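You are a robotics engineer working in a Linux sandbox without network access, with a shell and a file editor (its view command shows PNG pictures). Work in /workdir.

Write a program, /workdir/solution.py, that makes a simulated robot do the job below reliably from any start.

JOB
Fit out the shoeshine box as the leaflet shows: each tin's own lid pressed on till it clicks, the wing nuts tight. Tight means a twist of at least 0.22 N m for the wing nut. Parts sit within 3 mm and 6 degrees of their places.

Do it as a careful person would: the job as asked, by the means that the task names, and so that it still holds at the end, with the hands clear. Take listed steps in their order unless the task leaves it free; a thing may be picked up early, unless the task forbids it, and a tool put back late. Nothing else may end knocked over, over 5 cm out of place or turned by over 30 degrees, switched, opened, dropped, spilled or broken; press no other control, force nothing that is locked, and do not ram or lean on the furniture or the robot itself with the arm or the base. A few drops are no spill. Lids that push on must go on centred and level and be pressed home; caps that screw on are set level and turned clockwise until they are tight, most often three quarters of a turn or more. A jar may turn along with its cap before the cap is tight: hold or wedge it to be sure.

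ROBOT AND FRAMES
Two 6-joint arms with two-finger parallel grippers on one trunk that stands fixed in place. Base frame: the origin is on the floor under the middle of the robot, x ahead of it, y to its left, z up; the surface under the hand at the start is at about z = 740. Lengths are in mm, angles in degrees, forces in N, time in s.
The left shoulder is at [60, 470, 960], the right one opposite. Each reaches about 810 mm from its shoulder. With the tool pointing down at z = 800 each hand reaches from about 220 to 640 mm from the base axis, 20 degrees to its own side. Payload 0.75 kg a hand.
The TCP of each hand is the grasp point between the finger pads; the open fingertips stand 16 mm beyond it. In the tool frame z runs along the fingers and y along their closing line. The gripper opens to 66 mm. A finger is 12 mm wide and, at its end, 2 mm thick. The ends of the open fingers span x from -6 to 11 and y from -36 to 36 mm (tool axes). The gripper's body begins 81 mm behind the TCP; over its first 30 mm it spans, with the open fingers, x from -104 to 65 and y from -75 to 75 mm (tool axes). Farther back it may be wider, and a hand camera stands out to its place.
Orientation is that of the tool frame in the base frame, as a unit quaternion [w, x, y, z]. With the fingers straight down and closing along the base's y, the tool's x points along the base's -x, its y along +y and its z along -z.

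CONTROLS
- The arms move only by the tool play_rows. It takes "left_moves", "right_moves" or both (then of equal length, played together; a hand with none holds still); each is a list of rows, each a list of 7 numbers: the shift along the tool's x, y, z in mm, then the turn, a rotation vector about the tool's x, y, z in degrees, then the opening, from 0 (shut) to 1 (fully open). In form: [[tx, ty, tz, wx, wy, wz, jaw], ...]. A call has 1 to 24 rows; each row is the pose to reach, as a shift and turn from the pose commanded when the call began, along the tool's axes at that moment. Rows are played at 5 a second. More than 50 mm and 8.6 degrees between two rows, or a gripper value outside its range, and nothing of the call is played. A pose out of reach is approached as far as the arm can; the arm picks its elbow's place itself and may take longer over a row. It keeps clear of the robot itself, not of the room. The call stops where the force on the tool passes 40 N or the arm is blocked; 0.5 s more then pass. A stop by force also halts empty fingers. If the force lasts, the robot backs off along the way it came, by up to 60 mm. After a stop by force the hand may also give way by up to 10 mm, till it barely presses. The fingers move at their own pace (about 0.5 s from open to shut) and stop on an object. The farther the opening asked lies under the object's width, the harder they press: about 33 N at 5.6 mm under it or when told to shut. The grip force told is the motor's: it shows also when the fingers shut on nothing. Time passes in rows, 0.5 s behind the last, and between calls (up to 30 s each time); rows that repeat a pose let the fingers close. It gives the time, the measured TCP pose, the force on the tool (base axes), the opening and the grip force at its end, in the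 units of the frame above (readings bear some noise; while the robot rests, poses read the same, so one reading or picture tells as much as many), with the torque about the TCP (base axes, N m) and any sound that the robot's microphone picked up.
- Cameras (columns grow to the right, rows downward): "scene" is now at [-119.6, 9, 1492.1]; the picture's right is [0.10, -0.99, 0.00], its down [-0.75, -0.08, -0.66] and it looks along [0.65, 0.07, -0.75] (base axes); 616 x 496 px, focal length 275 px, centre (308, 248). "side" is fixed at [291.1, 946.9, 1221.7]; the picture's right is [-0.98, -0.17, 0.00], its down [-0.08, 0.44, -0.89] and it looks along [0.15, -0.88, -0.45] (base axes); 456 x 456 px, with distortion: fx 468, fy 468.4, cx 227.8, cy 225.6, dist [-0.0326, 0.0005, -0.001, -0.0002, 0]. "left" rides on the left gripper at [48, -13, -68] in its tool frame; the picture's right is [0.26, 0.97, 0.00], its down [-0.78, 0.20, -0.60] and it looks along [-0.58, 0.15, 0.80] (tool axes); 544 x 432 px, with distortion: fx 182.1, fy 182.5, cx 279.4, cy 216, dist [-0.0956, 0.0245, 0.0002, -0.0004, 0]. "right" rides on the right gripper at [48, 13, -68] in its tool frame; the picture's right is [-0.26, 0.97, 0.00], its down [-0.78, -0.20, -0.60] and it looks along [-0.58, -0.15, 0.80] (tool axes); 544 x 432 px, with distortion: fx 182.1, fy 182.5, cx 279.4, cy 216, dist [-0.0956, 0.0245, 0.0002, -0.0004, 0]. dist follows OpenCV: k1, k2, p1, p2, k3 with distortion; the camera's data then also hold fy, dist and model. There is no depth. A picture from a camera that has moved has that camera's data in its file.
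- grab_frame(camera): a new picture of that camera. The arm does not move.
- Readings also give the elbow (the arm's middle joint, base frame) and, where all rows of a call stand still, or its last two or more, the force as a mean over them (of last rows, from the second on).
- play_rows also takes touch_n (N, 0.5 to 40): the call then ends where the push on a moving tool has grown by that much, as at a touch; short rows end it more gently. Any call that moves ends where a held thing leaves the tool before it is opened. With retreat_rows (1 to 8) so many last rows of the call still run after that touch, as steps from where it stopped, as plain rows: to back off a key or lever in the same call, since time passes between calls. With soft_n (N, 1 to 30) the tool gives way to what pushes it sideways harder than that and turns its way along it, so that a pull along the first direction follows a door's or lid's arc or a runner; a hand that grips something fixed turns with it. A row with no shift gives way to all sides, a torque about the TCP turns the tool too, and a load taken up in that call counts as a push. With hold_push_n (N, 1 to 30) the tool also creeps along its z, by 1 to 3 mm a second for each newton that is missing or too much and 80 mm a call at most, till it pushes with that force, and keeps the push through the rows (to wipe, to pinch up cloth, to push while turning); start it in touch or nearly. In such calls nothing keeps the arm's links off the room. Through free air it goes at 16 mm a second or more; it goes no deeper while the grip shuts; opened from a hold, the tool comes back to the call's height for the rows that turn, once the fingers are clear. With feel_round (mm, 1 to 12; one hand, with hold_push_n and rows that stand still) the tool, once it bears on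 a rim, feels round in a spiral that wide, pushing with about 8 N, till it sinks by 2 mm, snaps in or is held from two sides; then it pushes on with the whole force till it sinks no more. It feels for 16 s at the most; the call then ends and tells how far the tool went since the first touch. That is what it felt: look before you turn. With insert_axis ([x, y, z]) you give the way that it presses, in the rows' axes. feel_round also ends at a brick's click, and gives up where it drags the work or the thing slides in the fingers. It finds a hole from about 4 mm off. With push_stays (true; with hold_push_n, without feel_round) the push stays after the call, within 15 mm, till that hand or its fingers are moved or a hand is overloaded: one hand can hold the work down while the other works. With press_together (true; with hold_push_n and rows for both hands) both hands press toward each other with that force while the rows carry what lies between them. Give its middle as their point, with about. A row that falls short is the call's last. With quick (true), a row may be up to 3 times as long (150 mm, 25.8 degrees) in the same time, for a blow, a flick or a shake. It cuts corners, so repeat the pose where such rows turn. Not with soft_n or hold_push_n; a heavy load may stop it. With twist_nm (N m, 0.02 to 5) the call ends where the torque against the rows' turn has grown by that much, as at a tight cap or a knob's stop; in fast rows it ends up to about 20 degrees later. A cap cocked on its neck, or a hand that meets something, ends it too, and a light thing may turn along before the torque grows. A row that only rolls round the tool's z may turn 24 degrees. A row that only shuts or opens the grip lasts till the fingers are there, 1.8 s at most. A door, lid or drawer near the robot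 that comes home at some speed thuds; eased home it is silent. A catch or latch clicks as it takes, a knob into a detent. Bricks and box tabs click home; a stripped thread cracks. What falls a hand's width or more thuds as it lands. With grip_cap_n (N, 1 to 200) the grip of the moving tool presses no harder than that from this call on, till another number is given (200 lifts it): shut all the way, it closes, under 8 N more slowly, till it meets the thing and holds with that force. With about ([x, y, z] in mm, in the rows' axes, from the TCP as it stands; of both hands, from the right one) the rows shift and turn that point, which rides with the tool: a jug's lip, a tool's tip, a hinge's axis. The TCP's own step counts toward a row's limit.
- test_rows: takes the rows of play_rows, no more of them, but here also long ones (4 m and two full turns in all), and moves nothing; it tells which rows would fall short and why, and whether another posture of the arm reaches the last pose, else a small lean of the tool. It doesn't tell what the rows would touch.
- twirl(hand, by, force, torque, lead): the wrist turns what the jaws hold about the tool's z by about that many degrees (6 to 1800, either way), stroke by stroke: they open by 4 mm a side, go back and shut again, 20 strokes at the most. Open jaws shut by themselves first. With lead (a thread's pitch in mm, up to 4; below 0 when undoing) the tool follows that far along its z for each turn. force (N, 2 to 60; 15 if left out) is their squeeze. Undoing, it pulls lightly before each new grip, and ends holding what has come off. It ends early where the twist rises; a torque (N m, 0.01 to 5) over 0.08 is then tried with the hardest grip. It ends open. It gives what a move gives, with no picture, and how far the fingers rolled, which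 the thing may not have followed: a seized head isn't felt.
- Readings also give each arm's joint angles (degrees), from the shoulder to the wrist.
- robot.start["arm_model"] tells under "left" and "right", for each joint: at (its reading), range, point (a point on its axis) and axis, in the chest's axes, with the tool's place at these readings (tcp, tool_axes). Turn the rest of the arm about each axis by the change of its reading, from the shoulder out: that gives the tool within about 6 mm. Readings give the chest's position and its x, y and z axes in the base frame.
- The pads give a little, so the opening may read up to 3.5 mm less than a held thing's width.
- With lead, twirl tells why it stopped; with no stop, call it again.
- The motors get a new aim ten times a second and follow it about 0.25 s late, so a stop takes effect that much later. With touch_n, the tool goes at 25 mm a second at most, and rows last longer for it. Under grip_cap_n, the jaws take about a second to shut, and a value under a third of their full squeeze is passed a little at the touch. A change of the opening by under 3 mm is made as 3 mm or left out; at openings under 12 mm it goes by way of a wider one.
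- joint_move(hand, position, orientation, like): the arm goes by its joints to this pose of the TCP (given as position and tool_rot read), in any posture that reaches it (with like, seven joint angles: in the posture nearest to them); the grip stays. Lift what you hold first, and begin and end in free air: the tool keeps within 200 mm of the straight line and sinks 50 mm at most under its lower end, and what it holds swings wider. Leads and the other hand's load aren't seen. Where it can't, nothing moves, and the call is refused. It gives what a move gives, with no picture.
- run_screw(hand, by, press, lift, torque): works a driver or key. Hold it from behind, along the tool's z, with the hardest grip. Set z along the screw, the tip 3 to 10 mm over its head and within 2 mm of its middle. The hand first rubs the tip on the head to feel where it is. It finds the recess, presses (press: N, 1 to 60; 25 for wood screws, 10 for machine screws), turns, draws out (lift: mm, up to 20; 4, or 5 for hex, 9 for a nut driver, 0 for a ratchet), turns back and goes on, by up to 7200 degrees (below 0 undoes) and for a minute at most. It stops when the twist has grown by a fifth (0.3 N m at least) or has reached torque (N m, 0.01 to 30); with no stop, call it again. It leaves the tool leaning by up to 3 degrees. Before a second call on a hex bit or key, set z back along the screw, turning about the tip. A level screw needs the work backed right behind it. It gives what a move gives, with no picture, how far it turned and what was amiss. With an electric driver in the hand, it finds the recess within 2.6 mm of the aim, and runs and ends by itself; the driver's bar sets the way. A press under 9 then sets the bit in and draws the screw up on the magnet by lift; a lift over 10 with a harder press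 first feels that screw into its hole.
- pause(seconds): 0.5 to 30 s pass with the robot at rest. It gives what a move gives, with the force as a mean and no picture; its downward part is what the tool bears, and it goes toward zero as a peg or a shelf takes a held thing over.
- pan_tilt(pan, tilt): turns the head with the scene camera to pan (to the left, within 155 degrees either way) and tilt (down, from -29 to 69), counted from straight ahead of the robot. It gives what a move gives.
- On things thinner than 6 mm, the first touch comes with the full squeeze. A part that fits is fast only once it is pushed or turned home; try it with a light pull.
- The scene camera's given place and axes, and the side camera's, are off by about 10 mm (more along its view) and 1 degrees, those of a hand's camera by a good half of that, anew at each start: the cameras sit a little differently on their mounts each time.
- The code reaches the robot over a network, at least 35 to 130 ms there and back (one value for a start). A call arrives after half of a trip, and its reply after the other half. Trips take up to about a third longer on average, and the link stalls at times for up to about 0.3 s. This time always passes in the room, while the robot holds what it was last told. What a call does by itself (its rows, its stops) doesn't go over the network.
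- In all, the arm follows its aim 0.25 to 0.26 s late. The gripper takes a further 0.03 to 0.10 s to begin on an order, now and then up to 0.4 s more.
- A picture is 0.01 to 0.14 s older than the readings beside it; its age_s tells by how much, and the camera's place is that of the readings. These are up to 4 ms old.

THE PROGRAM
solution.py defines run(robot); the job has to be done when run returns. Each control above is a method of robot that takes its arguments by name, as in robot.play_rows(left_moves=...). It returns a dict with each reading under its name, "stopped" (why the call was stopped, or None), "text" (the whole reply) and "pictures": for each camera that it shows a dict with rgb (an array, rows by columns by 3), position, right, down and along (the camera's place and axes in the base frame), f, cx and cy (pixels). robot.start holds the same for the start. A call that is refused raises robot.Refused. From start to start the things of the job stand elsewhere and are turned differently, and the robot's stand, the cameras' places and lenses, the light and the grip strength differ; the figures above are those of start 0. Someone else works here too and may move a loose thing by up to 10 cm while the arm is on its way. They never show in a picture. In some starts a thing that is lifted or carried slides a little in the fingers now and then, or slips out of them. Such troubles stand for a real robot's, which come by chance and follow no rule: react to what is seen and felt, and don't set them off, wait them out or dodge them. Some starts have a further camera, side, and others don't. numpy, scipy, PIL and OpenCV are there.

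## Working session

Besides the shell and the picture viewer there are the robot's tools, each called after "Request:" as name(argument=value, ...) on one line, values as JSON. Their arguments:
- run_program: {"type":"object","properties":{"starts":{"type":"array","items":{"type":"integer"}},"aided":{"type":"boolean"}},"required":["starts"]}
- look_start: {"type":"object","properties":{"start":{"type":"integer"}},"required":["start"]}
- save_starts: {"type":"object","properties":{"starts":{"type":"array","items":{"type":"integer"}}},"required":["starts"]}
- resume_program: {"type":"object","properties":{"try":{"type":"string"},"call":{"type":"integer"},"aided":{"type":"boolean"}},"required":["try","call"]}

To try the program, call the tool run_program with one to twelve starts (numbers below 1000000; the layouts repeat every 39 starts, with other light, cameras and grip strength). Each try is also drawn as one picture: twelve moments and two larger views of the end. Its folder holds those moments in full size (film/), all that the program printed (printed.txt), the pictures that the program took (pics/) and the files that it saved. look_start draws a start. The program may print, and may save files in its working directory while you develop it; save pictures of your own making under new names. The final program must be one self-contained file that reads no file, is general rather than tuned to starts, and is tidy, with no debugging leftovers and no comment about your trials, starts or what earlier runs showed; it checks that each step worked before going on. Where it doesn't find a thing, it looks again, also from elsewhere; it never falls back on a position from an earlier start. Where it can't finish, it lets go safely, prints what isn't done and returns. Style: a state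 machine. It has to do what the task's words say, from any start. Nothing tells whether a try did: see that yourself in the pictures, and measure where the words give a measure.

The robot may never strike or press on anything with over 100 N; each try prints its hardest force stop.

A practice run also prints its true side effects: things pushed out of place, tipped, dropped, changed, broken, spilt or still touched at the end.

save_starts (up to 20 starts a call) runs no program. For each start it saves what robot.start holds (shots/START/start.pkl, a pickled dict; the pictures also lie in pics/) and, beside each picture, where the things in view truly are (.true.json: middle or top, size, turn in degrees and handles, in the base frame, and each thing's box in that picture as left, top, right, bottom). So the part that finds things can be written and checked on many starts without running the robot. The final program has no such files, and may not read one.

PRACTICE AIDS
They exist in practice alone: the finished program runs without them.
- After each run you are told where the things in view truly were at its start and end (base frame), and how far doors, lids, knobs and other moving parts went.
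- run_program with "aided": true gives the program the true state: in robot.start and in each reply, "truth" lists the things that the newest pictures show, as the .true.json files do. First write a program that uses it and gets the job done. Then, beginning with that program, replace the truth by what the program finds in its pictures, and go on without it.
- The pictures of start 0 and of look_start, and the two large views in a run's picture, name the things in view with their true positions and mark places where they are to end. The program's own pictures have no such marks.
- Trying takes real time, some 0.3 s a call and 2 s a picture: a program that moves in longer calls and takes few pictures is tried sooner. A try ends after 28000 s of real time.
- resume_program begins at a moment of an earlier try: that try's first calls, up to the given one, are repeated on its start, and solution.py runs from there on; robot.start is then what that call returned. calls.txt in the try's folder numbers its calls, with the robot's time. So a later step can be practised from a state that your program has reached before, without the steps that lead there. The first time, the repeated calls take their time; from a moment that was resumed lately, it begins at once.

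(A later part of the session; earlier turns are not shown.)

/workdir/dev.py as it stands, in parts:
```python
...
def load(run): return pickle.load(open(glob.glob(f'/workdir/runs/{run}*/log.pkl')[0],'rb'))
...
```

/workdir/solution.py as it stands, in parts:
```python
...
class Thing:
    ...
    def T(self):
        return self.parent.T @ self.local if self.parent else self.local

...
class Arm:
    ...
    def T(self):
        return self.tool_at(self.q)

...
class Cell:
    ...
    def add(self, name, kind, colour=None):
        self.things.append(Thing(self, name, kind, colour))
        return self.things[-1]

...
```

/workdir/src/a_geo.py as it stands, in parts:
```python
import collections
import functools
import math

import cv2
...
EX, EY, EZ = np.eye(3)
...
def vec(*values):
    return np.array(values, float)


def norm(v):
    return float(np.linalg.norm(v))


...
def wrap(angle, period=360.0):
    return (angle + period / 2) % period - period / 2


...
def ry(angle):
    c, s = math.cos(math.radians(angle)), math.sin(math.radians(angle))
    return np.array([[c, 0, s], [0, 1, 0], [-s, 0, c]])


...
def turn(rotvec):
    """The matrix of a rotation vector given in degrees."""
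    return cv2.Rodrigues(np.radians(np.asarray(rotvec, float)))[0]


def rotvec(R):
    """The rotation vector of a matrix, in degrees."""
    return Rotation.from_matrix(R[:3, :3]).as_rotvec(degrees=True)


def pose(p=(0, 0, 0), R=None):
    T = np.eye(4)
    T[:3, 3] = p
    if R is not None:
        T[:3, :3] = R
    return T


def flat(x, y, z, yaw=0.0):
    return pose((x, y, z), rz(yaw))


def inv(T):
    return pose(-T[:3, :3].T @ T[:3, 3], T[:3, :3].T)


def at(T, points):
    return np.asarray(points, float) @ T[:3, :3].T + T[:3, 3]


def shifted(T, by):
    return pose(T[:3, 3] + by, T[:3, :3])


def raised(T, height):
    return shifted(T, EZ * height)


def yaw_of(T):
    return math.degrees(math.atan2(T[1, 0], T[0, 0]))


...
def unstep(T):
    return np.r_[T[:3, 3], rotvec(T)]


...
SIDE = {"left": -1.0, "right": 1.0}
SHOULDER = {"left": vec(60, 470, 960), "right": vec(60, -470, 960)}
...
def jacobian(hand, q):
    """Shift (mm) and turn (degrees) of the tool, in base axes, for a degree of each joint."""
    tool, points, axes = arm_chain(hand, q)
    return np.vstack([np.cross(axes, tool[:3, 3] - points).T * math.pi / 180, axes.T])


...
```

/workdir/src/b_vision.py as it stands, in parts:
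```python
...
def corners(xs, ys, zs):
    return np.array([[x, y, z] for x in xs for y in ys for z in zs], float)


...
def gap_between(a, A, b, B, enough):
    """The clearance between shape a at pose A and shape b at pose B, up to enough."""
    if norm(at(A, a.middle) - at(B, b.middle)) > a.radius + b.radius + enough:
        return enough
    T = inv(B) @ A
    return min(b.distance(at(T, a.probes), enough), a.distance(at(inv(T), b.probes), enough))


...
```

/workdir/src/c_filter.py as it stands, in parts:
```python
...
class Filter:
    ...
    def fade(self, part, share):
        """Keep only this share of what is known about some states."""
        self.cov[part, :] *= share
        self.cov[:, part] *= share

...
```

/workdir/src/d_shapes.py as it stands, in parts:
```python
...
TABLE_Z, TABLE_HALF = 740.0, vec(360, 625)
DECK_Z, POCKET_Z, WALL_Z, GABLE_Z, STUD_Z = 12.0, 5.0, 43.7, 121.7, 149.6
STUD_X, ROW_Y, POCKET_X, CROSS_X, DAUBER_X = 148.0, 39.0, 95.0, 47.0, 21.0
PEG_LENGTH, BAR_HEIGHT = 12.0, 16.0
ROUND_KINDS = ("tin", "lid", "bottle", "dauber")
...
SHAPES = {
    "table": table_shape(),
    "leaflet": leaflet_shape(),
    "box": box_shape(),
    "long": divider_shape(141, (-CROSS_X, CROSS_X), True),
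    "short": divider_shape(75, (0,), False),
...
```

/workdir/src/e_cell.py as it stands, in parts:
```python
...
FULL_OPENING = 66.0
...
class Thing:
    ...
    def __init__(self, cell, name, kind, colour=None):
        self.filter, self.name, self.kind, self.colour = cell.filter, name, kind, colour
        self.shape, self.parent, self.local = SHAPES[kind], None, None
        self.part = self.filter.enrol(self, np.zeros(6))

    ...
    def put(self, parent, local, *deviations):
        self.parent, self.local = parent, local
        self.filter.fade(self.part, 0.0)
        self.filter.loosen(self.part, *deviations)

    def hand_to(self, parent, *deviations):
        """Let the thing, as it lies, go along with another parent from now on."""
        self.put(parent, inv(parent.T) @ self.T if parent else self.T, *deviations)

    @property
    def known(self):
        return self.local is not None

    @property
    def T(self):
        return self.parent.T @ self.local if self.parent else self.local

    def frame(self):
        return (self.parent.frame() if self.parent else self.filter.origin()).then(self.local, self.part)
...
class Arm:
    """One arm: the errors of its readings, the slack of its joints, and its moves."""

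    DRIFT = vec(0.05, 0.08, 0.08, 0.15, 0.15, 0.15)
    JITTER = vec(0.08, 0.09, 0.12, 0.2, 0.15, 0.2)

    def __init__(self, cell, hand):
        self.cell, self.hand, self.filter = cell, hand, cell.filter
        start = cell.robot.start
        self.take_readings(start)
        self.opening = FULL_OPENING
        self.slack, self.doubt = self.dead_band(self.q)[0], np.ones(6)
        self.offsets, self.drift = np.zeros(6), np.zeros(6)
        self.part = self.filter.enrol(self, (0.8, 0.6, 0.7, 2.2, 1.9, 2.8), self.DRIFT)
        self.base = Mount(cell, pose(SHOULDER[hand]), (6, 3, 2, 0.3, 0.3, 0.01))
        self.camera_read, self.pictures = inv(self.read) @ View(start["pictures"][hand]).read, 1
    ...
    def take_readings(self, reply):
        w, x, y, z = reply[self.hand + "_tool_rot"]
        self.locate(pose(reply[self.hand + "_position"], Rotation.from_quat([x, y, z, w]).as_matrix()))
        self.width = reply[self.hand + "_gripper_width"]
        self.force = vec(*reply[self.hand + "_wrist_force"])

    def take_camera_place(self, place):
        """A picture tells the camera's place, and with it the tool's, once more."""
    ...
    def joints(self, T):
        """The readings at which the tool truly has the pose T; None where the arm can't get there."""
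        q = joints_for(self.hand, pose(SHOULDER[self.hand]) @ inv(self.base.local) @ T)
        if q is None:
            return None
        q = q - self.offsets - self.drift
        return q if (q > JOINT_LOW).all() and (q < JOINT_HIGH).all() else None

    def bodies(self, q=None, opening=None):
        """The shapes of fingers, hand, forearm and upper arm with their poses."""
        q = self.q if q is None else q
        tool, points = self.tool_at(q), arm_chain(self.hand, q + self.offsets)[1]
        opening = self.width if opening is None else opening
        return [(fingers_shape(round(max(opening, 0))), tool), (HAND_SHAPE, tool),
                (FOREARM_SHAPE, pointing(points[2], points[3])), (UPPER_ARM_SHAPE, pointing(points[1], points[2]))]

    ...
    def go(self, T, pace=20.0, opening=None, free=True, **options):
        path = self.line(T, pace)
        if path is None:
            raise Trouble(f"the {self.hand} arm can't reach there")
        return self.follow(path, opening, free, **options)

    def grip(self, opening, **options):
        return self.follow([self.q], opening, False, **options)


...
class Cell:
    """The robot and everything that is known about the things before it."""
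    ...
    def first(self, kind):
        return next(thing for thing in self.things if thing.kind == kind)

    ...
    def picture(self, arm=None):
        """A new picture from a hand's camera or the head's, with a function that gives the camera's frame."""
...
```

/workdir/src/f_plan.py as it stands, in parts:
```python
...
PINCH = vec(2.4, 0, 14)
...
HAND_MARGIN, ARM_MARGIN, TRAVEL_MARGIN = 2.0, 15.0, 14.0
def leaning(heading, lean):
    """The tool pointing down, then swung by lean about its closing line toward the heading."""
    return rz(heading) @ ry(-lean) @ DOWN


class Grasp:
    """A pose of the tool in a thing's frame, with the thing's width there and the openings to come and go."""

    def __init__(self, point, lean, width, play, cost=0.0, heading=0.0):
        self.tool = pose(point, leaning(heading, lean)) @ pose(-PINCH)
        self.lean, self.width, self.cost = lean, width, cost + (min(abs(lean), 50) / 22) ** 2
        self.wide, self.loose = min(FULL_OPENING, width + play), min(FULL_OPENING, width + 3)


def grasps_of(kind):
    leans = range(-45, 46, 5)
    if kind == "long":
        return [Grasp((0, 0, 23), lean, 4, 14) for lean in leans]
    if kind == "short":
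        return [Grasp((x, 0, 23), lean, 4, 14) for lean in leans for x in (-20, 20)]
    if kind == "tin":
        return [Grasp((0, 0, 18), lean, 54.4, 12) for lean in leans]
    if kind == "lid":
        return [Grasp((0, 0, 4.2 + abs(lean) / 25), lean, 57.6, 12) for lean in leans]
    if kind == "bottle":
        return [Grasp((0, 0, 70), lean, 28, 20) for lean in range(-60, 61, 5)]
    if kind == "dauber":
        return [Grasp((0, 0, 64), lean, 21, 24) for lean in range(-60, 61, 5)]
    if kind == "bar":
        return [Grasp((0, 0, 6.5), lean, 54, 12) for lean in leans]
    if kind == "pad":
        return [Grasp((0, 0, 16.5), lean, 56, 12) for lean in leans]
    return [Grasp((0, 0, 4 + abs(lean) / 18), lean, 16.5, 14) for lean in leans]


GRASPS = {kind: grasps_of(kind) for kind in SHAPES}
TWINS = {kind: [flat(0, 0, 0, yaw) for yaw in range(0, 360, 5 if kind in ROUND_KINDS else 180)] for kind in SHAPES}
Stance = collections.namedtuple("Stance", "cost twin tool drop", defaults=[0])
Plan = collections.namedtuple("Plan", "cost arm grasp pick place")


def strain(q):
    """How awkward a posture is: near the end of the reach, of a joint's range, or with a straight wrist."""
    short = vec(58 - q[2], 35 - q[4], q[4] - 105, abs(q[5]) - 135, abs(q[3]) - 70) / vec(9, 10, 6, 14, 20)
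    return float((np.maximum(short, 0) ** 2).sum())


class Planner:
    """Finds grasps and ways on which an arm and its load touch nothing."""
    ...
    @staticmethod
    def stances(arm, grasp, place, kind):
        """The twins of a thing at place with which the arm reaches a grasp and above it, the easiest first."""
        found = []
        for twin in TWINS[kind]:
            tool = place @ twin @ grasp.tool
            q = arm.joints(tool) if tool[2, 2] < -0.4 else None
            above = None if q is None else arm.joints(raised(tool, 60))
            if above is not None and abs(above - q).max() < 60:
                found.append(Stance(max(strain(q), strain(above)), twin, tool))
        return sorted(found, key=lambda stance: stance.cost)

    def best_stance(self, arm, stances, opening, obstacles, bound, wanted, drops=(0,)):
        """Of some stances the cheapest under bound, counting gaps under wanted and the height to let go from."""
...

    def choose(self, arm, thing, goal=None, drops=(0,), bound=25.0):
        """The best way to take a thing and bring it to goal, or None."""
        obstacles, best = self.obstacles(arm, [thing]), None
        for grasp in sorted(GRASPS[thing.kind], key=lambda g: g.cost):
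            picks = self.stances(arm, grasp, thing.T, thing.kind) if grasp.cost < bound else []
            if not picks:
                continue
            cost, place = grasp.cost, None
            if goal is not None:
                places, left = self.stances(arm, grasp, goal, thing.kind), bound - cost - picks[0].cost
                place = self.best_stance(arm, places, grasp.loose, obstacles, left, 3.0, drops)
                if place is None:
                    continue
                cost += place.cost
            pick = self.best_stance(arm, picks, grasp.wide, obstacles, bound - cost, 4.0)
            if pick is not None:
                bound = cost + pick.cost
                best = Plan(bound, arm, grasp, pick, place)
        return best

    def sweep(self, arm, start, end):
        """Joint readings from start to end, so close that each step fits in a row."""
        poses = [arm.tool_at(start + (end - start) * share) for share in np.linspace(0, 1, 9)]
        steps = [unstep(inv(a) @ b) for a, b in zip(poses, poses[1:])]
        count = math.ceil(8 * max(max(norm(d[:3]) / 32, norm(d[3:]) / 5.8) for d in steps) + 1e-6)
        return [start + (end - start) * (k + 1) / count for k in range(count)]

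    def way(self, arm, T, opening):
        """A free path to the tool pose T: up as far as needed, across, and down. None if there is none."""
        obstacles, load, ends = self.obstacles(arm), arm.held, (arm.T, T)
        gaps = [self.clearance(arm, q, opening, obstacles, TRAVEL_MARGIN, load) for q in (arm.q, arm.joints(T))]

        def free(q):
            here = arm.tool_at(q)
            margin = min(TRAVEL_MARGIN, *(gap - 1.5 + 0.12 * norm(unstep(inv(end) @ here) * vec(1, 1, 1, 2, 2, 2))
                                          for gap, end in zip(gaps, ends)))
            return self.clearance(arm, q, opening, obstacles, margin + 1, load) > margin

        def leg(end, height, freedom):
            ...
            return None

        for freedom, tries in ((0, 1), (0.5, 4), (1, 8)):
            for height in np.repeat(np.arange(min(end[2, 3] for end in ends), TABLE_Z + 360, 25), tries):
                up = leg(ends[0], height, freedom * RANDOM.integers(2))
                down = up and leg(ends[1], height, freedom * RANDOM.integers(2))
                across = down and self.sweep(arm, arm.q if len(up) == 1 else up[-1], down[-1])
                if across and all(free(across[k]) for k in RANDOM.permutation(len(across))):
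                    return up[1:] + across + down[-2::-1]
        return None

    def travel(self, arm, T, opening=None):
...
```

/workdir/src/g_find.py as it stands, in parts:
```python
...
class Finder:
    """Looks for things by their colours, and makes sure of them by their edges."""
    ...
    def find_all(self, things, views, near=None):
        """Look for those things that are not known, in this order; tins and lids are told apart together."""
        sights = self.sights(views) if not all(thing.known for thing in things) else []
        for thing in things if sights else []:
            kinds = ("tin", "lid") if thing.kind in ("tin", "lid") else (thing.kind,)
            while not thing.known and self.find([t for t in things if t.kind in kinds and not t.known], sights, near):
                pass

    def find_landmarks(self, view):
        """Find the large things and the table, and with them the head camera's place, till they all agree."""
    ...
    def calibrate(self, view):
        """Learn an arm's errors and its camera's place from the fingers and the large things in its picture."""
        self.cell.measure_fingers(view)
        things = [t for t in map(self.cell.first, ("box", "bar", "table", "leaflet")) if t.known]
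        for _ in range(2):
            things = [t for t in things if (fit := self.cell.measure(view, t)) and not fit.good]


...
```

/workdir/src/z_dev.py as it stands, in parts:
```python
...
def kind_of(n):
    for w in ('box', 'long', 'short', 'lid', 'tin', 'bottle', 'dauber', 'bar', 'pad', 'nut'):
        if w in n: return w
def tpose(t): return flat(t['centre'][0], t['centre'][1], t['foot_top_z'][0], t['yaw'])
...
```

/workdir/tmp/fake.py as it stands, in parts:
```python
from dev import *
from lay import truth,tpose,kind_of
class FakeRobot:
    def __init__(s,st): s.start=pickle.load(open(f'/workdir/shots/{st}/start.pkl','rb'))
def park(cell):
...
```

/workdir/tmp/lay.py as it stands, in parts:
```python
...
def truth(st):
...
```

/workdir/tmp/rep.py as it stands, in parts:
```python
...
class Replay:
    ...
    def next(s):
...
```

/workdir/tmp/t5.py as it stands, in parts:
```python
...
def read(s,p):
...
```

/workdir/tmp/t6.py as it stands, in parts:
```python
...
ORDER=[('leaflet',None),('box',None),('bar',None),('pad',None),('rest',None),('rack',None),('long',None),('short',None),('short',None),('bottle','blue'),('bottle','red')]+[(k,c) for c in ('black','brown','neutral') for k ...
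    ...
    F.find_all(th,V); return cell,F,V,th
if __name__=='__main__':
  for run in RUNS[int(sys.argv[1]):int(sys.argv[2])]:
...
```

```bash
cd /workdir && cat > tmp/mkworlds.py <<'E'
from t6 import *
from fake import FakeRobot
class R2(FakeRobot):
    def grab_frame(s,camera): return s.start
W={}
for st in range(int(sys.argv[1]),39,2):
    cell=Cell(R2(st)); F=Finder(cell); th=[cell.add(k+(c or '')[:3],k,c) for k,c in ORDER]
    V=[cell.picture()]; F.find_landmarks(V[0])
    for a in cell.arms.values(): V.append(cell.picture(a)); F.calibrate(V[-1])
    F.find_all(th,V)
    tr=truth(st); off=[t for t in tr if 'box' in t['name']][0]['centre'][:2]-cell.first('box').T[:2,3]
    w=[(t.kind,t.colour,shifted(t.T,np.r_[off,0])) for t in th+[F.table] if t.known and t.kind in('table','leaflet','rack','rest','nut','pad')]
    for t in tr:
        k=kind_of(t['name']); c=next((c for c in('black','brown','neutral','blue','red') if c in t['name']),None)
        if k not in('nut','pad'): w.append((k,c if k in('tin','lid','bottle') else None,tpose(t)))
    W[st]=w; b=[T for k,c,T in w if k=='box'][0]
    print(st,off.round(),[t.name for t in th if not t.known],len(w),'box',b[:2,3],round(yaw_of(b)),'studs',[round(norm((at(b,(s*148,0,0))-SHOULDER[h])[:2])) for s,h in((-1,'left'),(1,'right'),(-1,'right'),(1,'left'))],'long',[T[:2,3] for k,c,T in w if k=='long'],flush=True)
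pickle.dump(W,open(f'tmp/worlds{sys.argv[1]}.pkl','wb'))
E
./py tmp/mkworlds.py 0 > tmp/o1 & ./py tmp/mkworlds.py 1 > tmp/o2; wait; cat tmp/o1 tmp/o2 | sort -n | sed 's/array//g'
```

```text
0 [1. 1.] ['rack'] 21 box [513. -46.] -88 studs [580, 535, 726, 807] long [([ 472., -276.])]
1 [-5. -2.] [] 22 box [559. -81.] -178 studs [846, 520, 758, 658] long [([ 454., -217.])]
2 [-4. -4.] [] 22 box [565. -16.] 22 studs [655, 820, 542, 773] long [([ 541., -222.])]
3 [-5.  2.] [] 22 box [477.  56.] -97 studs [510, 550, 801, 688] long [([ 471., -162.])]
4 [2. 1.] [] 22 box [619. -62.] 5 studs [683, 822, 571, 877] long [([ 545., -203.])]
5 [-6.  3.] [] 22 box [605.  85.] -89 studs [592, 682, 888, 764] long [([ 407., -150.])]
6 [ 3. -1.] [] 22 box [470. -17.] 90 studs [756, 728, 511, 532] long [([ 468., -256.])]
7 [2. 8.] [] 22 box [524. -21.] -11 studs [562, 740, 574, 801] long [([ 455., -170.])]
8 [-4.  1.] [] 22 box [527.  35.] -40 studs [490, 711, 697, 786] long [([ 451., -178.])]
9 [-6.  1.] ['bottleblu', 'lidbla', 'lidneu'] 22 box [529.  47.] 73 studs [707, 834, 568, 585] long [([ 483., -171.])]
10 [-1. 17.] [] 22 box [622.  68.] 18 studs [615, 914, 648, 788] long [([ 523., -145.])]
11 [-2. -4.] [] 22 box [523.  55.] -96 studs [548, 586, 825, 719] long [([ 461., -152.])]
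12 [-2. -0.] [] 22 box [571. -12.] -138 studs [730, 538, 834, 706] long [([ 505., -220.])]
13 [-8. -1.] ['rack', 'long', 'short'] 21 box [567. -14.] -94 studs [617, 585, 795, 804] long [([ 533., -218.])]
14 [-10.  -1.] [] 22 box [573.  -3.] -6 studs [586, 800, 605, 821] long [([ 488., -224.])]
15 [  8. -17.] ['lidbla'] 22 box [610.  72.] -91 studs [607, 674, 884, 773] long [([ 552., -159.])]
16 [-3.  3.] [] 22 box [492.  50.] -90 studs [510, 570, 796, 714] long [([ 473., -178.])]
17 [-6.  7.] [] 22 box [592.  46.] -83 studs [584, 662, 839, 793] long [([ 434., -158.])]
18 [-3.  6.] ['pad'] 21 box [561. -80.] -5 studs [643, 750, 536, 859] long [([ 462., -232.])]
19 [-4. -1.] [] 22 box [568.  25.] -86 studs [580, 624, 813, 787] long [([ 495., -176.])]
20 [-3.  3.] [] 22 box [568. 119.] -171 studs [732, 672, 896, 520] long [([ 466., -193.])]
21 [-7.  0.] [] 22 box [591.  45.] -87 studs [592, 652, 844, 786] long [([ 505., -170.])]
22 [-8.  4.] ['lidbla'] 22 box [514.  28.] -88 studs [537, 577, 787, 748] long [([ 449., -181.])]
23 [-1.  6.] [] 22 box [578.  71.] 77 studs [728, 879, 626, 607] long [([ 472., -189.])]
24 [ 2. -2.] [] 22 box [569.  -9.] 74 studs [778, 816, 566, 645] long [([ 532., -226.])]
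25 [-6. -2.] [] 22 box [562. -10.] 108 studs [828, 754, 634, 569] long [([ 505., -220.])]
26 [ 1. -5.] [] 22 box [505. -20.] -90 studs [561, 538, 745, 778] long [([ 488., -216.])]
27 [-8.  2.] [] 22 box [528. -31.] -90 studs [586, 551, 751, 800] long [([ 447., -236.])]
28 [-0.  7.] [] 22 box [510.  42.] -125 studs [617, 535, 829, 660] long [([ 455., -170.])]
29 [-1.  3.] [] 22 box [447.  59.] -88 studs [464, 547, 777, 683] long [([ 455., -170.])]
30 [-5. -8.] ['rack'] 21 box [499. -33.] -89 studs [563, 528, 730, 787] long [([ 508., -257.])]
31 [ 5. -1.] [] 22 box [559.  45.] -109 studs [617, 586, 853, 723] long [([ 450., -179.])]
32 [-8.  8.] [] 22 box [561.  23.] -91 studs [586, 606, 815, 776] long [([ 462., -227.])]
33 [-6.  0.] [] 22 box [601.  76.] -92 studs [599, 668, 883, 762] long [([ 433., -214.])]
34 [-1. -0.] ['pad', 'lidbla'] 21 box [505.   3.] -123 studs [628, 504, 795, 694] long [([ 491., -216.])]
35 [-12.   6.] ['tinbla'] 22 box [534.  30.] -86 studs [548, 599, 797, 762] long [([ 522., -189.])]
36 [-3.  3.] [] 22 box [470.  -5.] -80 studs [506, 540, 722, 758] long [([ 451., -223.])]
37 [ 4. -5.] ['dauber'] 22 box [538.  30.] -176 studs [759, 591, 807, 559] long [([ 570., -173.])]
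38 [-2. -0.] ['lidbla'] 22 box [524.   9.] 12 studs [586, 794, 550, 745] long [([ 458., -275.])]
```

```bash
cd /workdir
python3 - <<'E'
p='src/e_cell.py'; s=open(p).read()
s=s.replace('''        return self.local is not None
''','''        return self.local is not None and (self.parent is None or self.parent.known)
''')
s=s.replace('''    JITTER = vec(0.08, 0.09, 0.12, 0.2, 0.15, 0.2)
''','''    JITTER = vec(0.08, 0.09, 0.12, 0.2, 0.15, 0.2)
    STIFFNESS = vec(80, 270, 227, 40, 110, 9)
    known = True
''')
s=s.replace('''    def grip(self, opening, **options):''','''    def bearing(self, q, force):
        """The joints' aim at which the tool, held back at the readings q, presses with this force."""
        return q + np.degrees(jacobian(self.hand, q)[:3].T @ force * 0.18 / math.pi / self.STIFFNESS)

    def grip(self, opening, **options):''')
s=s.replace('''        self.force = vec(*reply[self.hand + "_wrist_force"])
''','''        self.force = vec(*reply[self.hand + "_wrist_force"])
        self.twist = float(self.read[:3, 2] @ reply[self.hand + "_wrist_torque"])
''')
s=s.replace('''    def hand_to(self, parent, *deviations):''','''    def loosen(self, *deviations):
        self.filter.loosen(self.part, *deviations)

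    def hand_to(self, parent, *deviations):''')
s=s.replace('''        self.filter.fade(self.part, 0.0)
        self.filter.loosen(self.part, *deviations)

    def loosen''','''        self.filter.fade(self.part, 0.0)
        self.loosen(*deviations)

    def loosen''')
s=s.replace('''    @property
    def known(self):''','''    @contextlib.contextmanager
    def imagined(self, parent, local):
        """Let the thing be elsewhere for the sake of a plan."""
        real = self.parent, self.local
        self.parent, self.local = parent, local
        try:
            yield
        finally:
            self.parent, self.local = real

    @property
    def known(self):''')
s=s.replace('''        self.shape, self.parent, self.local = SHAPES[kind], None, None
''','''        self.shape, self.parent, self.local, self.seated = SHAPES[kind], None, None, False
''')
open(p,'w').write(s)
p='src/a_geo.py'; s=open(p).read()
s=s.replace("import collections\n","import collections\nimport contextlib\nimport enum\n").replace("import functools\n","import functools\nimport itertools\n")
open(p,'w').write(s)

p='src/f_plan.py'; s=open(p).read()
a=s.index('class Grasp:'); b=s.index('def strain(')
s=s[:a]+'''class Grasp:
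    """A pose of the tool in a thing's frame, with the thing's width there and the openings to come and go."""

    def __init__(self, tool, width, play, cost=0.0):
        self.tool, self.width, self.cost = tool, width, cost
        self.wide, self.loose = min(FULL_OPENING, width + play), min(FULL_OPENING, width + 3)


def pinches(point, width, play, cost=0.0, most=45, rise=0.0):
    """Grasps at a point of an upright thing, with the tool swung about its closing line by up to most."""
    return [Grasp(pose(point + EZ * rise * abs(lean), leaning(0, lean)) @ pose(-PINCH), width, play,
                  cost + (min(abs(lean), 50) / 22) ** 2) for lean in range(-most, most + 1, 5)]


GRASPS = {
    "long": pinches((0, 0, 23), 4, 14),
    "short": pinches((-20, 0, 23), 4, 14) + pinches((20, 0, 23), 4, 14),
    "tin": pinches((0, 0, 18), 54.4, 12),
    "lid": pinches((0, 0, 4.2), 57.6, 12, rise=0.04),
    "bottle": pinches((0, 0, 70), 28, 20, most=60),
    "dauber": pinches((0, 0, 64), 21, 24, most=60),
    "bar": pinches((0, 0, 6.5), 54, 12),
    "nut": pinches((0, 0, 4), 16.5, 14, rise=0.055),
    "pad": pinches((0, 0, 16.5), 56, 12),
}
TWINS = {kind: [flat(0, 0, 0, yaw) for yaw in range(0, 360, 5 if kind in ROUND_KINDS else 180)] for kind in GRASPS}
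Stance = collections.namedtuple("Stance", "cost twin tool drop", defaults=[0])
Plan = collections.namedtuple("Plan", "cost arm grasp pick place")


'''+s[b:]
a=s.index('    def way(')
s=s[:a]+s[a:].replace('''    def way(self, arm, T, opening):''','''    def way(self, arm, T, opening, room=TRAVEL_MARGIN):''').replace('''obstacles, TRAVEL_MARGIN, load) for q''','''obstacles, room, load) for q''').replace('''margin = min(TRAVEL_MARGIN, *(gap - 1.5 + 0.12 * norm(unstep(inv(end) @ here) * vec(1, 1, 1, 2, 2, 2))
                                          for gap, end in zip(gaps, ends)))''','''margin = min(room, *(gap - 2 + room / 120 * norm(unstep(inv(end) @ here) * vec(1, 1, 1, 2, 2, 2))
                                 for gap, end in zip(gaps, ends)))''').replace('''                    return up[1:] + across + down[-2::-1]
        return None
''','''                    return up[1:] + across + down[-2::-1]
        return self.way(arm, T, opening, room / 2) if room > 5 else None
''')
s=s.replace('''    def stances(arm, grasp, place, kind):
        """The twins of a thing at place with which the arm reaches a grasp and above it, the easiest first."""
        found = []
        for twin in TWINS[kind]:''','''    def stances(arm, grasp, place, twins):
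        """The twins of a thing at place with which the arm reaches a grasp and above it, the easiest first."""
        found = []
        for twin in twins:''')
a=s.index('    def choose('); b=s.index('    def sweep(')
s=s[:a]+'''    def placing(self, arm, thing, grasp, goal, bound=25.0):
        """The best stance to let a thing go at a goal."""
        twins = TWINS["tin" if goal.any_yaw else thing.kind]
        return self.best_stance(arm, self.stances(arm, grasp, goal.T, twins), grasp.loose,
                                self.obstacles(arm, [thing]), bound, 3.0, goal.drops)

    def choose(self, arm, thing, goal=None, bound=25.0, grasps=None):
        """The best way to take a thing and bring it to a goal, or None."""
        obstacles, best = self.obstacles(arm, [thing]), None
        for grasp in sorted(grasps or GRASPS[thing.kind], key=lambda g: g.cost):
            picks = self.stances(arm, grasp, thing.T, TWINS[thing.kind]) if grasp.cost < bound else []
            if not picks:
                continue
            cost, place = grasp.cost, None
            if goal is not None:
                place = self.placing(arm, thing, grasp, goal, bound - cost - picks[0].cost)
                if place is None:
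                    continue
                cost += place.cost
            pick = self.best_stance(arm, picks, grasp.wide, obstacles, bound - cost, 4.0)
            if pick is not None:
                bound = cost + pick.cost
                best = Plan(bound, arm, grasp, pick, place, goal)
        return best

'''+s[b:]
s=s.replace('''"cost arm grasp pick place")
''','''"cost arm grasp pick place goal")


class Goal:
    """Where a thing is to go: a pose on the table or in another thing, and the heights it may be let go from."""

    def __init__(self, parent, local, drops=(0,), any_yaw=False):
        self.parent, self.local, self.drops, self.any_yaw = parent, local, drops, any_yaw

    @property
    def T(self):
        return self.parent.T @ self.local if self.parent else self.local
''')
s=s.replace('''            if above is not None and abs(above - q).max() < 60:
                found.append(Stance(max(strain(q), strain(above)), twin, tool))''','''            if above is not None and abs(above - q).max() < 60:
                found.append(Stance(max(strain(q), strain(above)), twin, tool))''')
open(p,'w').write(s)
E
cat > src/h_layout.py <<'E'


# ---------------------------------------------------------------- where the box and the parts are to go

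FIXED_KINDS = ("table", "leaflet", "rack", "rest")
BOX_HALF = vec(153, 86)
STUD_HOLD = vec(2.4, 0, 11)
NUT_REACH, HAUL_REACH, RELAY_COST = 556.0, 735.0, 5.0
Landing = collections.namedtuple("Landing", "cost T blockers bar_shift")
Haul = collections.namedtuple("Haul", "near far pull carry")


def reach(arm, point):
    return norm((point - SHOULDER[arm.hand])[:2])


def footprint(thing):
    """Points on a thing's edges, as far as they are low enough to be in the box's way."""
    points = at(thing.T, thing.shape.probes)
    return points[points[:, 2] < TABLE_Z + STUD_Z]


def box_gap(T, points, end_margin=0.0):
    """How far points are from the box standing at T, seen from above."""
    over = abs(at(inv(T), points)[:, :2]) - BOX_HALF - vec(end_margin, 0)
    return float(np.linalg.norm(np.maximum(over, 0), axis=1).min())


def between(A, B, pace):
    """Poses after A up to B, about pace mm or a quarter as many degrees apart."""
    way, twist = B[:3, 3] - A[:3, 3], rotvec(A[:3, :3].T @ B[:3, :3])
    count = math.ceil(max(norm(way), 4 * norm(twist)) / pace + 1e-6)
    return [pose(A[:3, 3] + way * k / count, A[:3, :3] @ turn(twist * k / count)) for k in range(1, count + 1)]


class Layout:
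    """Decides where the box is to stand, how it gets there, and by which hands and stops a part goes."""

    def __init__(self, cell, planner):
        self.cell, self.planner, self.arms = cell, planner, list(cell.arms.values())
        self.box, self.bar = cell.first("box"), cell.first("bar")

    def standing(self):
        """What stands or lies on the table beside the box."""
        return [t for t in self.cell.things if t.known and not t.parent and t.kind not in ("table", "box")]

    def stud_ends(self, T):
        """For each arm the x, in the frame of the box at T, of the stud on its side."""
        return {arm: -SIDE[arm.hand] * STUD_X * np.sign(T[1, 0]) for arm in self.arms}

    def landings(self):
        """Poses for the box in which both hands reach into it and work its nuts from above, the best first."""
        across = 90 if abs(wrap(yaw_of(self.box.T) - 90)) < 55 else -90
        places = [flat(x, y, TABLE_Z, across + swing) for x in range(420, 520, 10) for y in range(-60, 90, 10)
                  for swing in range(-20, 21, 5)]
        prints, found = {thing: footprint(thing) for thing in self.standing()}, []
        for T in [self.box.T] + places:
            reaches = [reach(arm, at(T, (x, 0, 0))) for arm, x in self.stud_ends(T).items()]
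            if max(reaches) > NUT_REACH + 6 * (T is self.box.T):
                continue
            cost = sum((max(0.0, r - 510) / 30) ** 2 for r in reaches) + (wrap(yaw_of(T) - 90, 180) / 15) ** 2
            cost += ((T[1, 3] - 5) / 50) ** 2 + (max(0.0, T[0, 3] - 440) / (25 if across > 0 else 45)) ** 2
            blockers, bar_shift = [], 0.0
            for thing, points in prints.items():
                gap = box_gap(T, points, 8 * (thing.kind in ROUND_KINDS))
                if thing.kind in FIXED_KINDS or thing.kind in ("long", "short"):
                    cost += 99 * (gap < 10) + (thing.kind == "long") * (max(0.0, 85 - gap) / 14) ** 2
                elif thing is self.bar:
                    middle = at(thing.T, corners((-30, 30), (-27, 27), [0]))
                    bar_shift = next((shift for shift in range(0, 200, 10) if box_gap(T, points - EX * shift) > 12
                                      and box_gap(T, middle - EX * shift) > 30), 200)
                    edge = self.cell.first("table").T[0, 3] - TABLE_HALF[0]
                    cost += bar_shift and 2 + bar_shift / 30 + 99 * (thing.T[0, 3] - bar_shift < max(edge + 25, 260))
                elif gap < 24:
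                    blockers.append(thing)
            if T is not self.box.T:
                cost += 3.0 + 1.5 * len(blockers)
            if cost < 60:
                found.append(Landing(cost, T, blockers, bar_shift))
        return sorted(found, key=lambda landing: landing.cost)

    @staticmethod
    def stud_tool(arm, T, x, lean):
        """The tool's pose when it pinches the stud at x of the box at T, pointing away from its shoulder."""
        away = T[:3, :3].T @ (at(T, (x, 0, 0)) - SHOULDER[arm.hand])
        return T @ pose((x, 0, 135), leaning(math.degrees(math.atan2(away[1], away[0])), lean)) @ pose(-STUD_HOLD)

    def stud_path(self, arm, x, poses):
        """Readings that keep a hand on a stud through these poses of the box, leaning as steadily as it can."""
        best, least = None, math.inf
        for first, last in itertools.product(range(0, 60, 5), repeat=2):
            cost = ((first - last) / 8) ** 2 + (first / 30) ** 2
            if cost < least:
                leans = np.linspace(first, last, len(poses))
                path = [arm.joints(self.stud_tool(arm, T, x, lean)) for T, lean in zip(poses, leans)]
                path.insert(0, arm.joints(raised(self.stud_tool(arm, poses[0], x, first), 45)))
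                cost += math.inf if any(q is None for q in path) else max(map(strain, path))
                if cost < least:
                    best, least = path[1:], cost
        return best

    def touched(self, poses, margin):
        """The things that the box would come too near in these poses."""
        return [t for t in self.standing() if any(gap_between(self.box.shape, T, t.shape, t.T, margin) < margin for T in poses)]

    def haul(self, goal):
        """The box's way to goal. If its far stud is out of reach, its near end is lifted and drawn in first."""
        start, ends = self.box.T, self.stud_ends(goal)
        near, far = sorted(self.arms, key=lambda arm: at(start, (ends[arm], 0, 0))[0])
        inward = start[:3, 0] * np.sign(ends[near])
        draw = next(d for d in range(0, 400, 10) if reach(far, at(start, (ends[far], 0, 0)) + inward * d) < HAUL_REACH
                    or at(start, (ends[near], 0, 0))[0] + inward[0] * d < 250)
        pull, heel = [start], pose((BOX_HALF[0] * np.sign(ends[far]), 0, 0))
        for tilt in (5, 8, 11, 14) if draw else ():
            tipped = start @ heel @ pose(R=ry(tilt * np.sign(ends[far]))) @ inv(heel)
            pull = [start] + between(start, tipped, 8) + between(tipped, shifted(tipped, inward * draw), 12)
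            if not self.touched(pull[len(pull) // 3:], 7):
                break
        for lift in (25, 50, 80, 115):
            up = flat(*pull[-1][:2, 3], max(TABLE_Z + lift, pull[-1][2, 3]), yaw_of(start))
            across = between(up, raised(goal, lift), 12)
            if not self.touched(across, 20):
                break
        down = between(across[-1], raised(goal, 8), 10) + between(raised(goal, 8), goal, 3)
        return Haul((near, ends[near]), (far, ends[far]), pull, between(pull[-1], up, 8) + across + down)

    def spots(self, thing, keep_out, bare):
        """Free places on the table for a small thing, outside the box's poses keep_out; bare(points) rates them."""
        radius = norm(thing.shape.high[:2]) * (0.71 if thing.kind in ROUND_KINDS else 1)
        spots = corners(range(260, 720, 15), range(-570, 571, 15), [TABLE_Z])
        on = at(inv(self.cell.first("table").T), spots)
        spots = spots[(abs(on[:, :2]) < TABLE_HALF - radius - 15).all(1)]
        gaps = np.full(len(spots), 60.0)
        for shape, T in [(t.shape, t.T) for t in self.standing() if t is not thing] + [(self.box.shape, T) for T in keep_out]:
            over = abs(at(inv(T), spots) - shape.middle)[:, :2] - (shape.high - shape.middle)[:2]
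            gaps = np.minimum(gaps, np.linalg.norm(np.maximum(over, 0), axis=1) - radius)
        spots, gaps = spots[gaps > 18], gaps[gaps > 18]
        return spots, ((60 - gaps) / 25) ** 2 + bare(spots, radius + 8)

    @staticmethod
    def few(spots, costs, count):
        """The cheapest few of some places, well apart."""
        chosen = []
        for spot in spots[np.argsort(costs)]:
            if len(chosen) < count and all(norm(spot - other) > 40 for other in chosen):
                chosen.append(spot)
        return chosen

    @staticmethod
    def stretch(arm, spots):
        return (np.maximum(np.linalg.norm((spots - SHOULDER[arm.hand])[:, :2], axis=1) - 540, 0) / 45) ** 2

    def direct(self, thing, goal, bound=25.0):
        plans = [self.planner.choose(arm, thing, goal, bound) for arm in self.arms]
        return min(filter(None, plans), key=lambda plan: plan.cost, default=None)

    def aside(self, thing, keep_out, bare, arms=None):
        """A plan to set a thing down where it is out of the way, or None."""
        spots, costs = self.spots(thing, keep_out, bare)
        costs = costs + np.linalg.norm(spots - thing.T[:3, 3], axis=1) / 120
        plans = []
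        for arm in arms or self.arms:
            if self.planner.choose(arm, thing):
                for spot in self.few(spots, costs + self.stretch(arm, spots), 4):
                    plans.append(self.planner.choose(arm, thing, Goal(None, pose(spot), any_yaw=True)))
                    if plans[-1] and plans[-1].cost < 4:
                        break
        return min(filter(None, plans), key=lambda plan: plan.cost, default=None)

    def stops(self, thing, giver, taker, bare):
        """Places where one hand may leave a thing for another, or for itself to take it anew."""
        if thing.kind == "short":
            taken = [t.T for t in self.cell.things if t.kind == "short" and t.parent is self.box]
            slots = [Goal(self.box, flat(x, 0, DECK_Z, 90)) for x in (-CROSS_X, CROSS_X)]
            return [slot for slot in slots if all(norm((slot.T - T)[:3, 3]) > 30 for T in taken)]
        if thing.kind in ("long", "bar"):
            return []
        spots, costs = self.spots(thing, [self.box.T], bare)
        if self.bar.known and not self.bar.parent and thing.kind in ("tin", "lid", "bottle", "nut"):
            on_bar = at(self.bar.T, [(x, 0, BAR_HEIGHT) for x in (-115, -95, -70, -20, 0, 20, 70, 95, 115)])
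            spots, costs = np.vstack([spots, on_bar]), np.r_[costs, np.ones(len(on_bar))]
        costs = costs + self.stretch(giver, spots) + self.stretch(taker, spots)
        return [Goal(None, pose(spot), any_yaw=True) for spot in self.few(spots, costs, 4)]

    def route(self, thing, goal, bare):
        """The plan for a thing's next leg: straight to its goal, or to a stop if that makes both ends much easier."""
        best = self.direct(thing, goal)
        least = best.cost if best else 40.0
        if least < RELAY_COST + 1:
            return best
        picks = {arm: self.planner.choose(arm, thing) for arm in self.arms}
        places = {arm: min((grasp.cost + stance.cost for grasp in GRASPS[thing.kind][1::2]
                            if (stance := self.planner.placing(arm, thing, grasp, goal, least - RELAY_COST - grasp.cost))),
                           default=math.inf) for arm in self.arms}
        pairs = [(picks[giver].cost + places[taker] + RELAY_COST, giver, taker)
                 for giver in self.arms for taker in self.arms if picks[giver]]
        for floor, giver, taker in sorted(pairs, key=lambda pair: pair[0]):
            for stop in self.stops(thing, giver, taker, bare) if floor < least - 1 else ():
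                first = floor < least - 2 and self.planner.choose(giver, thing, stop, least - RELAY_COST - places[taker])
                if first:
                    with thing.imagined(None, stop.T @ first.place.twin):
                        second = self.planner.choose(taker, thing, goal, least - RELAY_COST - first.cost)
                    if second:
                        best, least = first, first.cost + second.cost + RELAY_COST
        return best
E
cat > tmp/m2.py <<'E'
from fake import *
W={**pickle.load(open('tmp/worlds0.pkl','rb')),**pickle.load(open('tmp/worlds1.pkl','rb'))}
def world(st):
    cell=Cell(FakeRobot(0)); park(cell); w=list(W[st]); kinds=[k for k,_,_ in w]
    if 'rack' not in kinds:
        L=[T for k,c,T in w if k=='long'][0]; S=np.mean([T[:3,3] for k,c,T in w if k in('long','short')],0); w.append(('rack',None,flat(*S[:2],740,yaw_of(L))))
    for k,c,T in w: cell.add(k+(c or '')[:3],k,c).put(None,T,np.zeros(6))
    P=Planner(cell); return cell,P,Layout(cell,P)
bare=lambda spots,r: np.zeros(len(spots))
DR={'tin':range(0,19,2),'lid':range(8,19,2)}
COL=('black','brown','neutral')
STEPS=[('long',None,flat(0,0,12)),('short',None,flat(-47,0,12,90)),('short',None,flat(47,0,12,90))]+[('tin',c,flat(x,-39,5)) for c,x in zip(COL,(-95,0,95))]+[('lid',c,flat(x,-39,19)) for c,x in zip(COL,(-95,0,95))]+\
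 [('bottle','blue',flat(-95,39,5)),('dauber',None,flat(-21,39,5)),('dauber',None,flat(21,39,5)),('bottle','red',flat(95,39,5)),('bar',None,flat(0,0,GABLE_Z)),('nut',None,flat(-148,0,137.7)),('nut',None,flat(148,0,137.7)),('pad',None,flat(0,0,GABLE_Z+4))]
def sim(st):
    t0=time.time(); cell,P,L=world(st); box=L.box; ls=L.landings()
    if not ls: print(st,'NO LANDING'); return
    l=ls[0]; out='%d (%.0f,%.0f,%.0f) c%.0f bar%d '%(st,*l.T[:2,3],yaw_of(l.T),l.cost,l.bar_shift)
    L.bar.local=shifted(L.bar.T,-EX*l.bar_shift)
    if l.T is not box.T:
        h=L.haul(l.T); blk=list(dict.fromkeys(l.blockers+L.touched(h.pull[1:],5)))
        for t in blk:
            p=None if t.kind in FIXED_KINDS+('bar','long','short') else L.aside(t,[box.T,l.T,h.pull[-1]],bare)
            out+='[%s %s]'%(t.name,'%.0f'%p.cost if p else 'FAIL')
            if p: t.local=p.goal.T@p.place.twin
        h=L.haul(l.T); a=L.stud_path(*h.near,h.pull+h.carry); b=L.stud_path(*h.far,h.pull[-1:]+h.carry)
        out+=' haul %d/%d z%.0f %s %s '%(len(h.pull),len(h.carry),max(T[2,3] for T in h.carry)-740,*['FAIL' if p is None else '%.0f'%max(map(strain,p)) for p in (a,b)])
        box.local=l.T
    steps=list(STEPS)
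    if box.T[1,0]>0: steps[1:3]=steps[2:0:-1]
    for k,c,slot in steps:
        ts=[t for t in cell.things if t.kind==k and t.colour==c and not t.seated]
        if not ts: continue
        g=Goal(box,slot,DR.get(k,(0,)),k=='nut'); t=min(ts,key=lambda t:norm((t.T-g.T)[:3,3])); out+=k[:2]
        for n in range(3):
            p=L.route(t,g,bare)
            if not p: out+='-FAIL'; break
            out+='%s%.0f'%(p.arm.hand[0].upper(),p.cost)+('d%d'%p.place.drop if p.place.drop>8 else '')
            t.put(p.goal.parent,p.goal.local@p.place.twin,np.zeros(6))
            if p.goal is g: break
        t.put(box,slot,np.zeros(6)); t.seated=True; out+=' '
    print(out,'%.0fs'%(time.time()-t0),flush=True)
if __name__=='__main__':
    for st in eval(sys.argv[1]): sim(st)
E
./py tmp/m2.py "[0,4,6]" > tmp/o1 2>&1 & ./py tmp/m2.py "[29,10,38]" > tmp/o2 2>&1; wait; cat tmp/o1 tmp/o2
```

```text
0 (450,-20,-85) c5 bar0 [lidbla 0] haul 1/15 z25 0 0 loR1 shR2 shR0 tiL6 tiL4 tiL0R6 liL1 liL16d16 liL0R1 boL0 daR1 daR1 boL6 baR2 nu-FAIL nuR2 paR10R2  35s
4 (510,20,-95) c19 bar50 [tinneu 0][bottleblu 1] haul 13/54 z80 1 4 lo-FAIL shR2L3 shR3 tiL6 tiL3 tiL10d12 liL1 li-FAIL liL6d10 boL1 daR5 daR5 boL6 baL5 nuL2 nuR2 paR5  15s
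6 (470,-17,90) c2 bar0 loR2 shR4 shR0 tiL0R11d14 tiL11d12 tiL12d16 liL0R7d14 liL7d14 liL8d14 boL4 daR0 daR1 boR3 baR2 nuR1 nuR0L1 paR2  36s
29 (447,59,-88) c4 bar0 lo-FAIL shR1L1 shR1 tiL6 tiL0 tiL7 liL1 liL2 liL1 boL1 daL4 daR2 boL2 baL0 nuR0L1 nuR2 paR7  15s
10 NO LANDING
38 (450,-30,-95) c6 bar0 [pad 3] haul 12/49 z50 0 FAIL loR0 shR2 shR0 tiL6 tiL4 tiL0R6 liL1 liL1 liL0R1 boL1 daR2 daR0 boL6 baR1 nu-FAIL nuR1 paR2  32s
```

```bash
cd /workdir && cat > tmp/m3.py <<'E'
from m2 import *
def who(P,arm,q,op,ob):
    r=[]
    for n,(sh,T) in zip('FHA',arm.bodies(q,op)):
        for t in P.cell.things:
            if t.known and t is not ob:
                g=gap_between(sh,T,t.shape,t.T,5)
                if g<3: r.append('%s-%s %.0f'%(n,t.name,g))
    return r
if __name__=='__main__':
  cell,P,L=world(29); R=cell.arms['right']; t=cell.first('long'); g=Goal(L.box,flat(0,0,12))
  print(at(inv(L.box.T),t.T[:3,3]),yaw_of(t.T))
  for gr in GRASPS['long'][::2]:
    a=P.stances(R,gr,t.T,TWINS['long']); b=P.stances(R,gr,g.T,TWINS['long'])
    print('%.0f'%gr.cost,[('%.0f'%s.cost,who(P,R,R.joints(s.tool),gr.wide,t)) for s in a],[('%.0f'%s.cost,who(P,R,R.joints(s.tool),gr.loose,t)) for s in b])
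  cell,P,L=world(10)
  for t in L.standing():
    if t.kind not in ROUND_KINDS: print(t.name,t.T[:3,3],yaw_of(t.T))
  print(cell.first('table').T[:3,3])
  for st in (0,38):
    cell,P,L=world(st); print([(t.name,t.T[:2,3].round()) for t in cell.things if t.kind in('nut','lid','rest','pad','bar','table')])
E
./py tmp/m3.py
```

```text
[229.14   0.     6.  ] 0.0
4 [('1', [])] [('0', ['H-box -26', 'A-box -2'])]
3 [('0', ['H-box 3'])] [('0', ['H-box -13'])]
1 [('0', ['H-box 0']), ('1', ['H-box 2'])] [('5', ['H-box -9'])]
0 [('0', ['H-box 1']), ('0', ['H-box 0'])] []
0 [('0', ['H-box 1']), ('0', ['H-box 0'])] []
0 [('0', ['H-box 0']), ('1', ['H-box 1'])] []
0 [('0', ['H-box 0']), ('1', ['H-box 1'])] []
1 [('0', ['H-box 0']), ('2', ['H-box 2'])] [('7', [])]
3 [('0', ['H-box 1'])] [('0', [])]
4 [('1', [])] [('0', ['H-box -22', 'A-box -3'])]
leaflet [836.2   45.52 740.  ] 0.8238143898330251
pad [ 435.99 -373.68  744.14] -39.40289930572985
rest [ 524.51 -360.71  740.  ] -3.232135334802453
rack [ 524.88 -184.73  740.  ] 6.2982423506768495
nut [ 341.43 -262.17  740.  ] 52.61199971098903
nut [ 379.69 -203.57  740.  ] -57.22142371950671
long [ 523. -145.  746.] 7.0
short [ 528. -186.  746.] 7.0
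short [ 534. -228.  746.] 7.0
bar [381.  88. 740.] -88.0
[680.61  49.34 740.  ]
[('pad', array([ 394., -449.])), ('rest', array([ 440., -450.])), ('nut', array([ 288., -352.])), ('nut', array([ 405., -278.])), ('table', array([581., -49.])), ('bar', array([301., -47.])), ('lidbla', array([508., 177.])), ('lidbro', array([707., 187.])), ('lidneu', array([410., 194.]))]
[('pad', array([ 453., -184.])), ('rest', array([ 439., -450.])), ('nut', array([ 299., -358.])), ('nut', array([ 650., -230.])), ('table', array([581., -50.])), ('bar', array([297., -73.])), ('lidbla', array([302., 376.])), ('lidbro', array([266., 163.])), ('lidneu', array([307., 285.]))]
```

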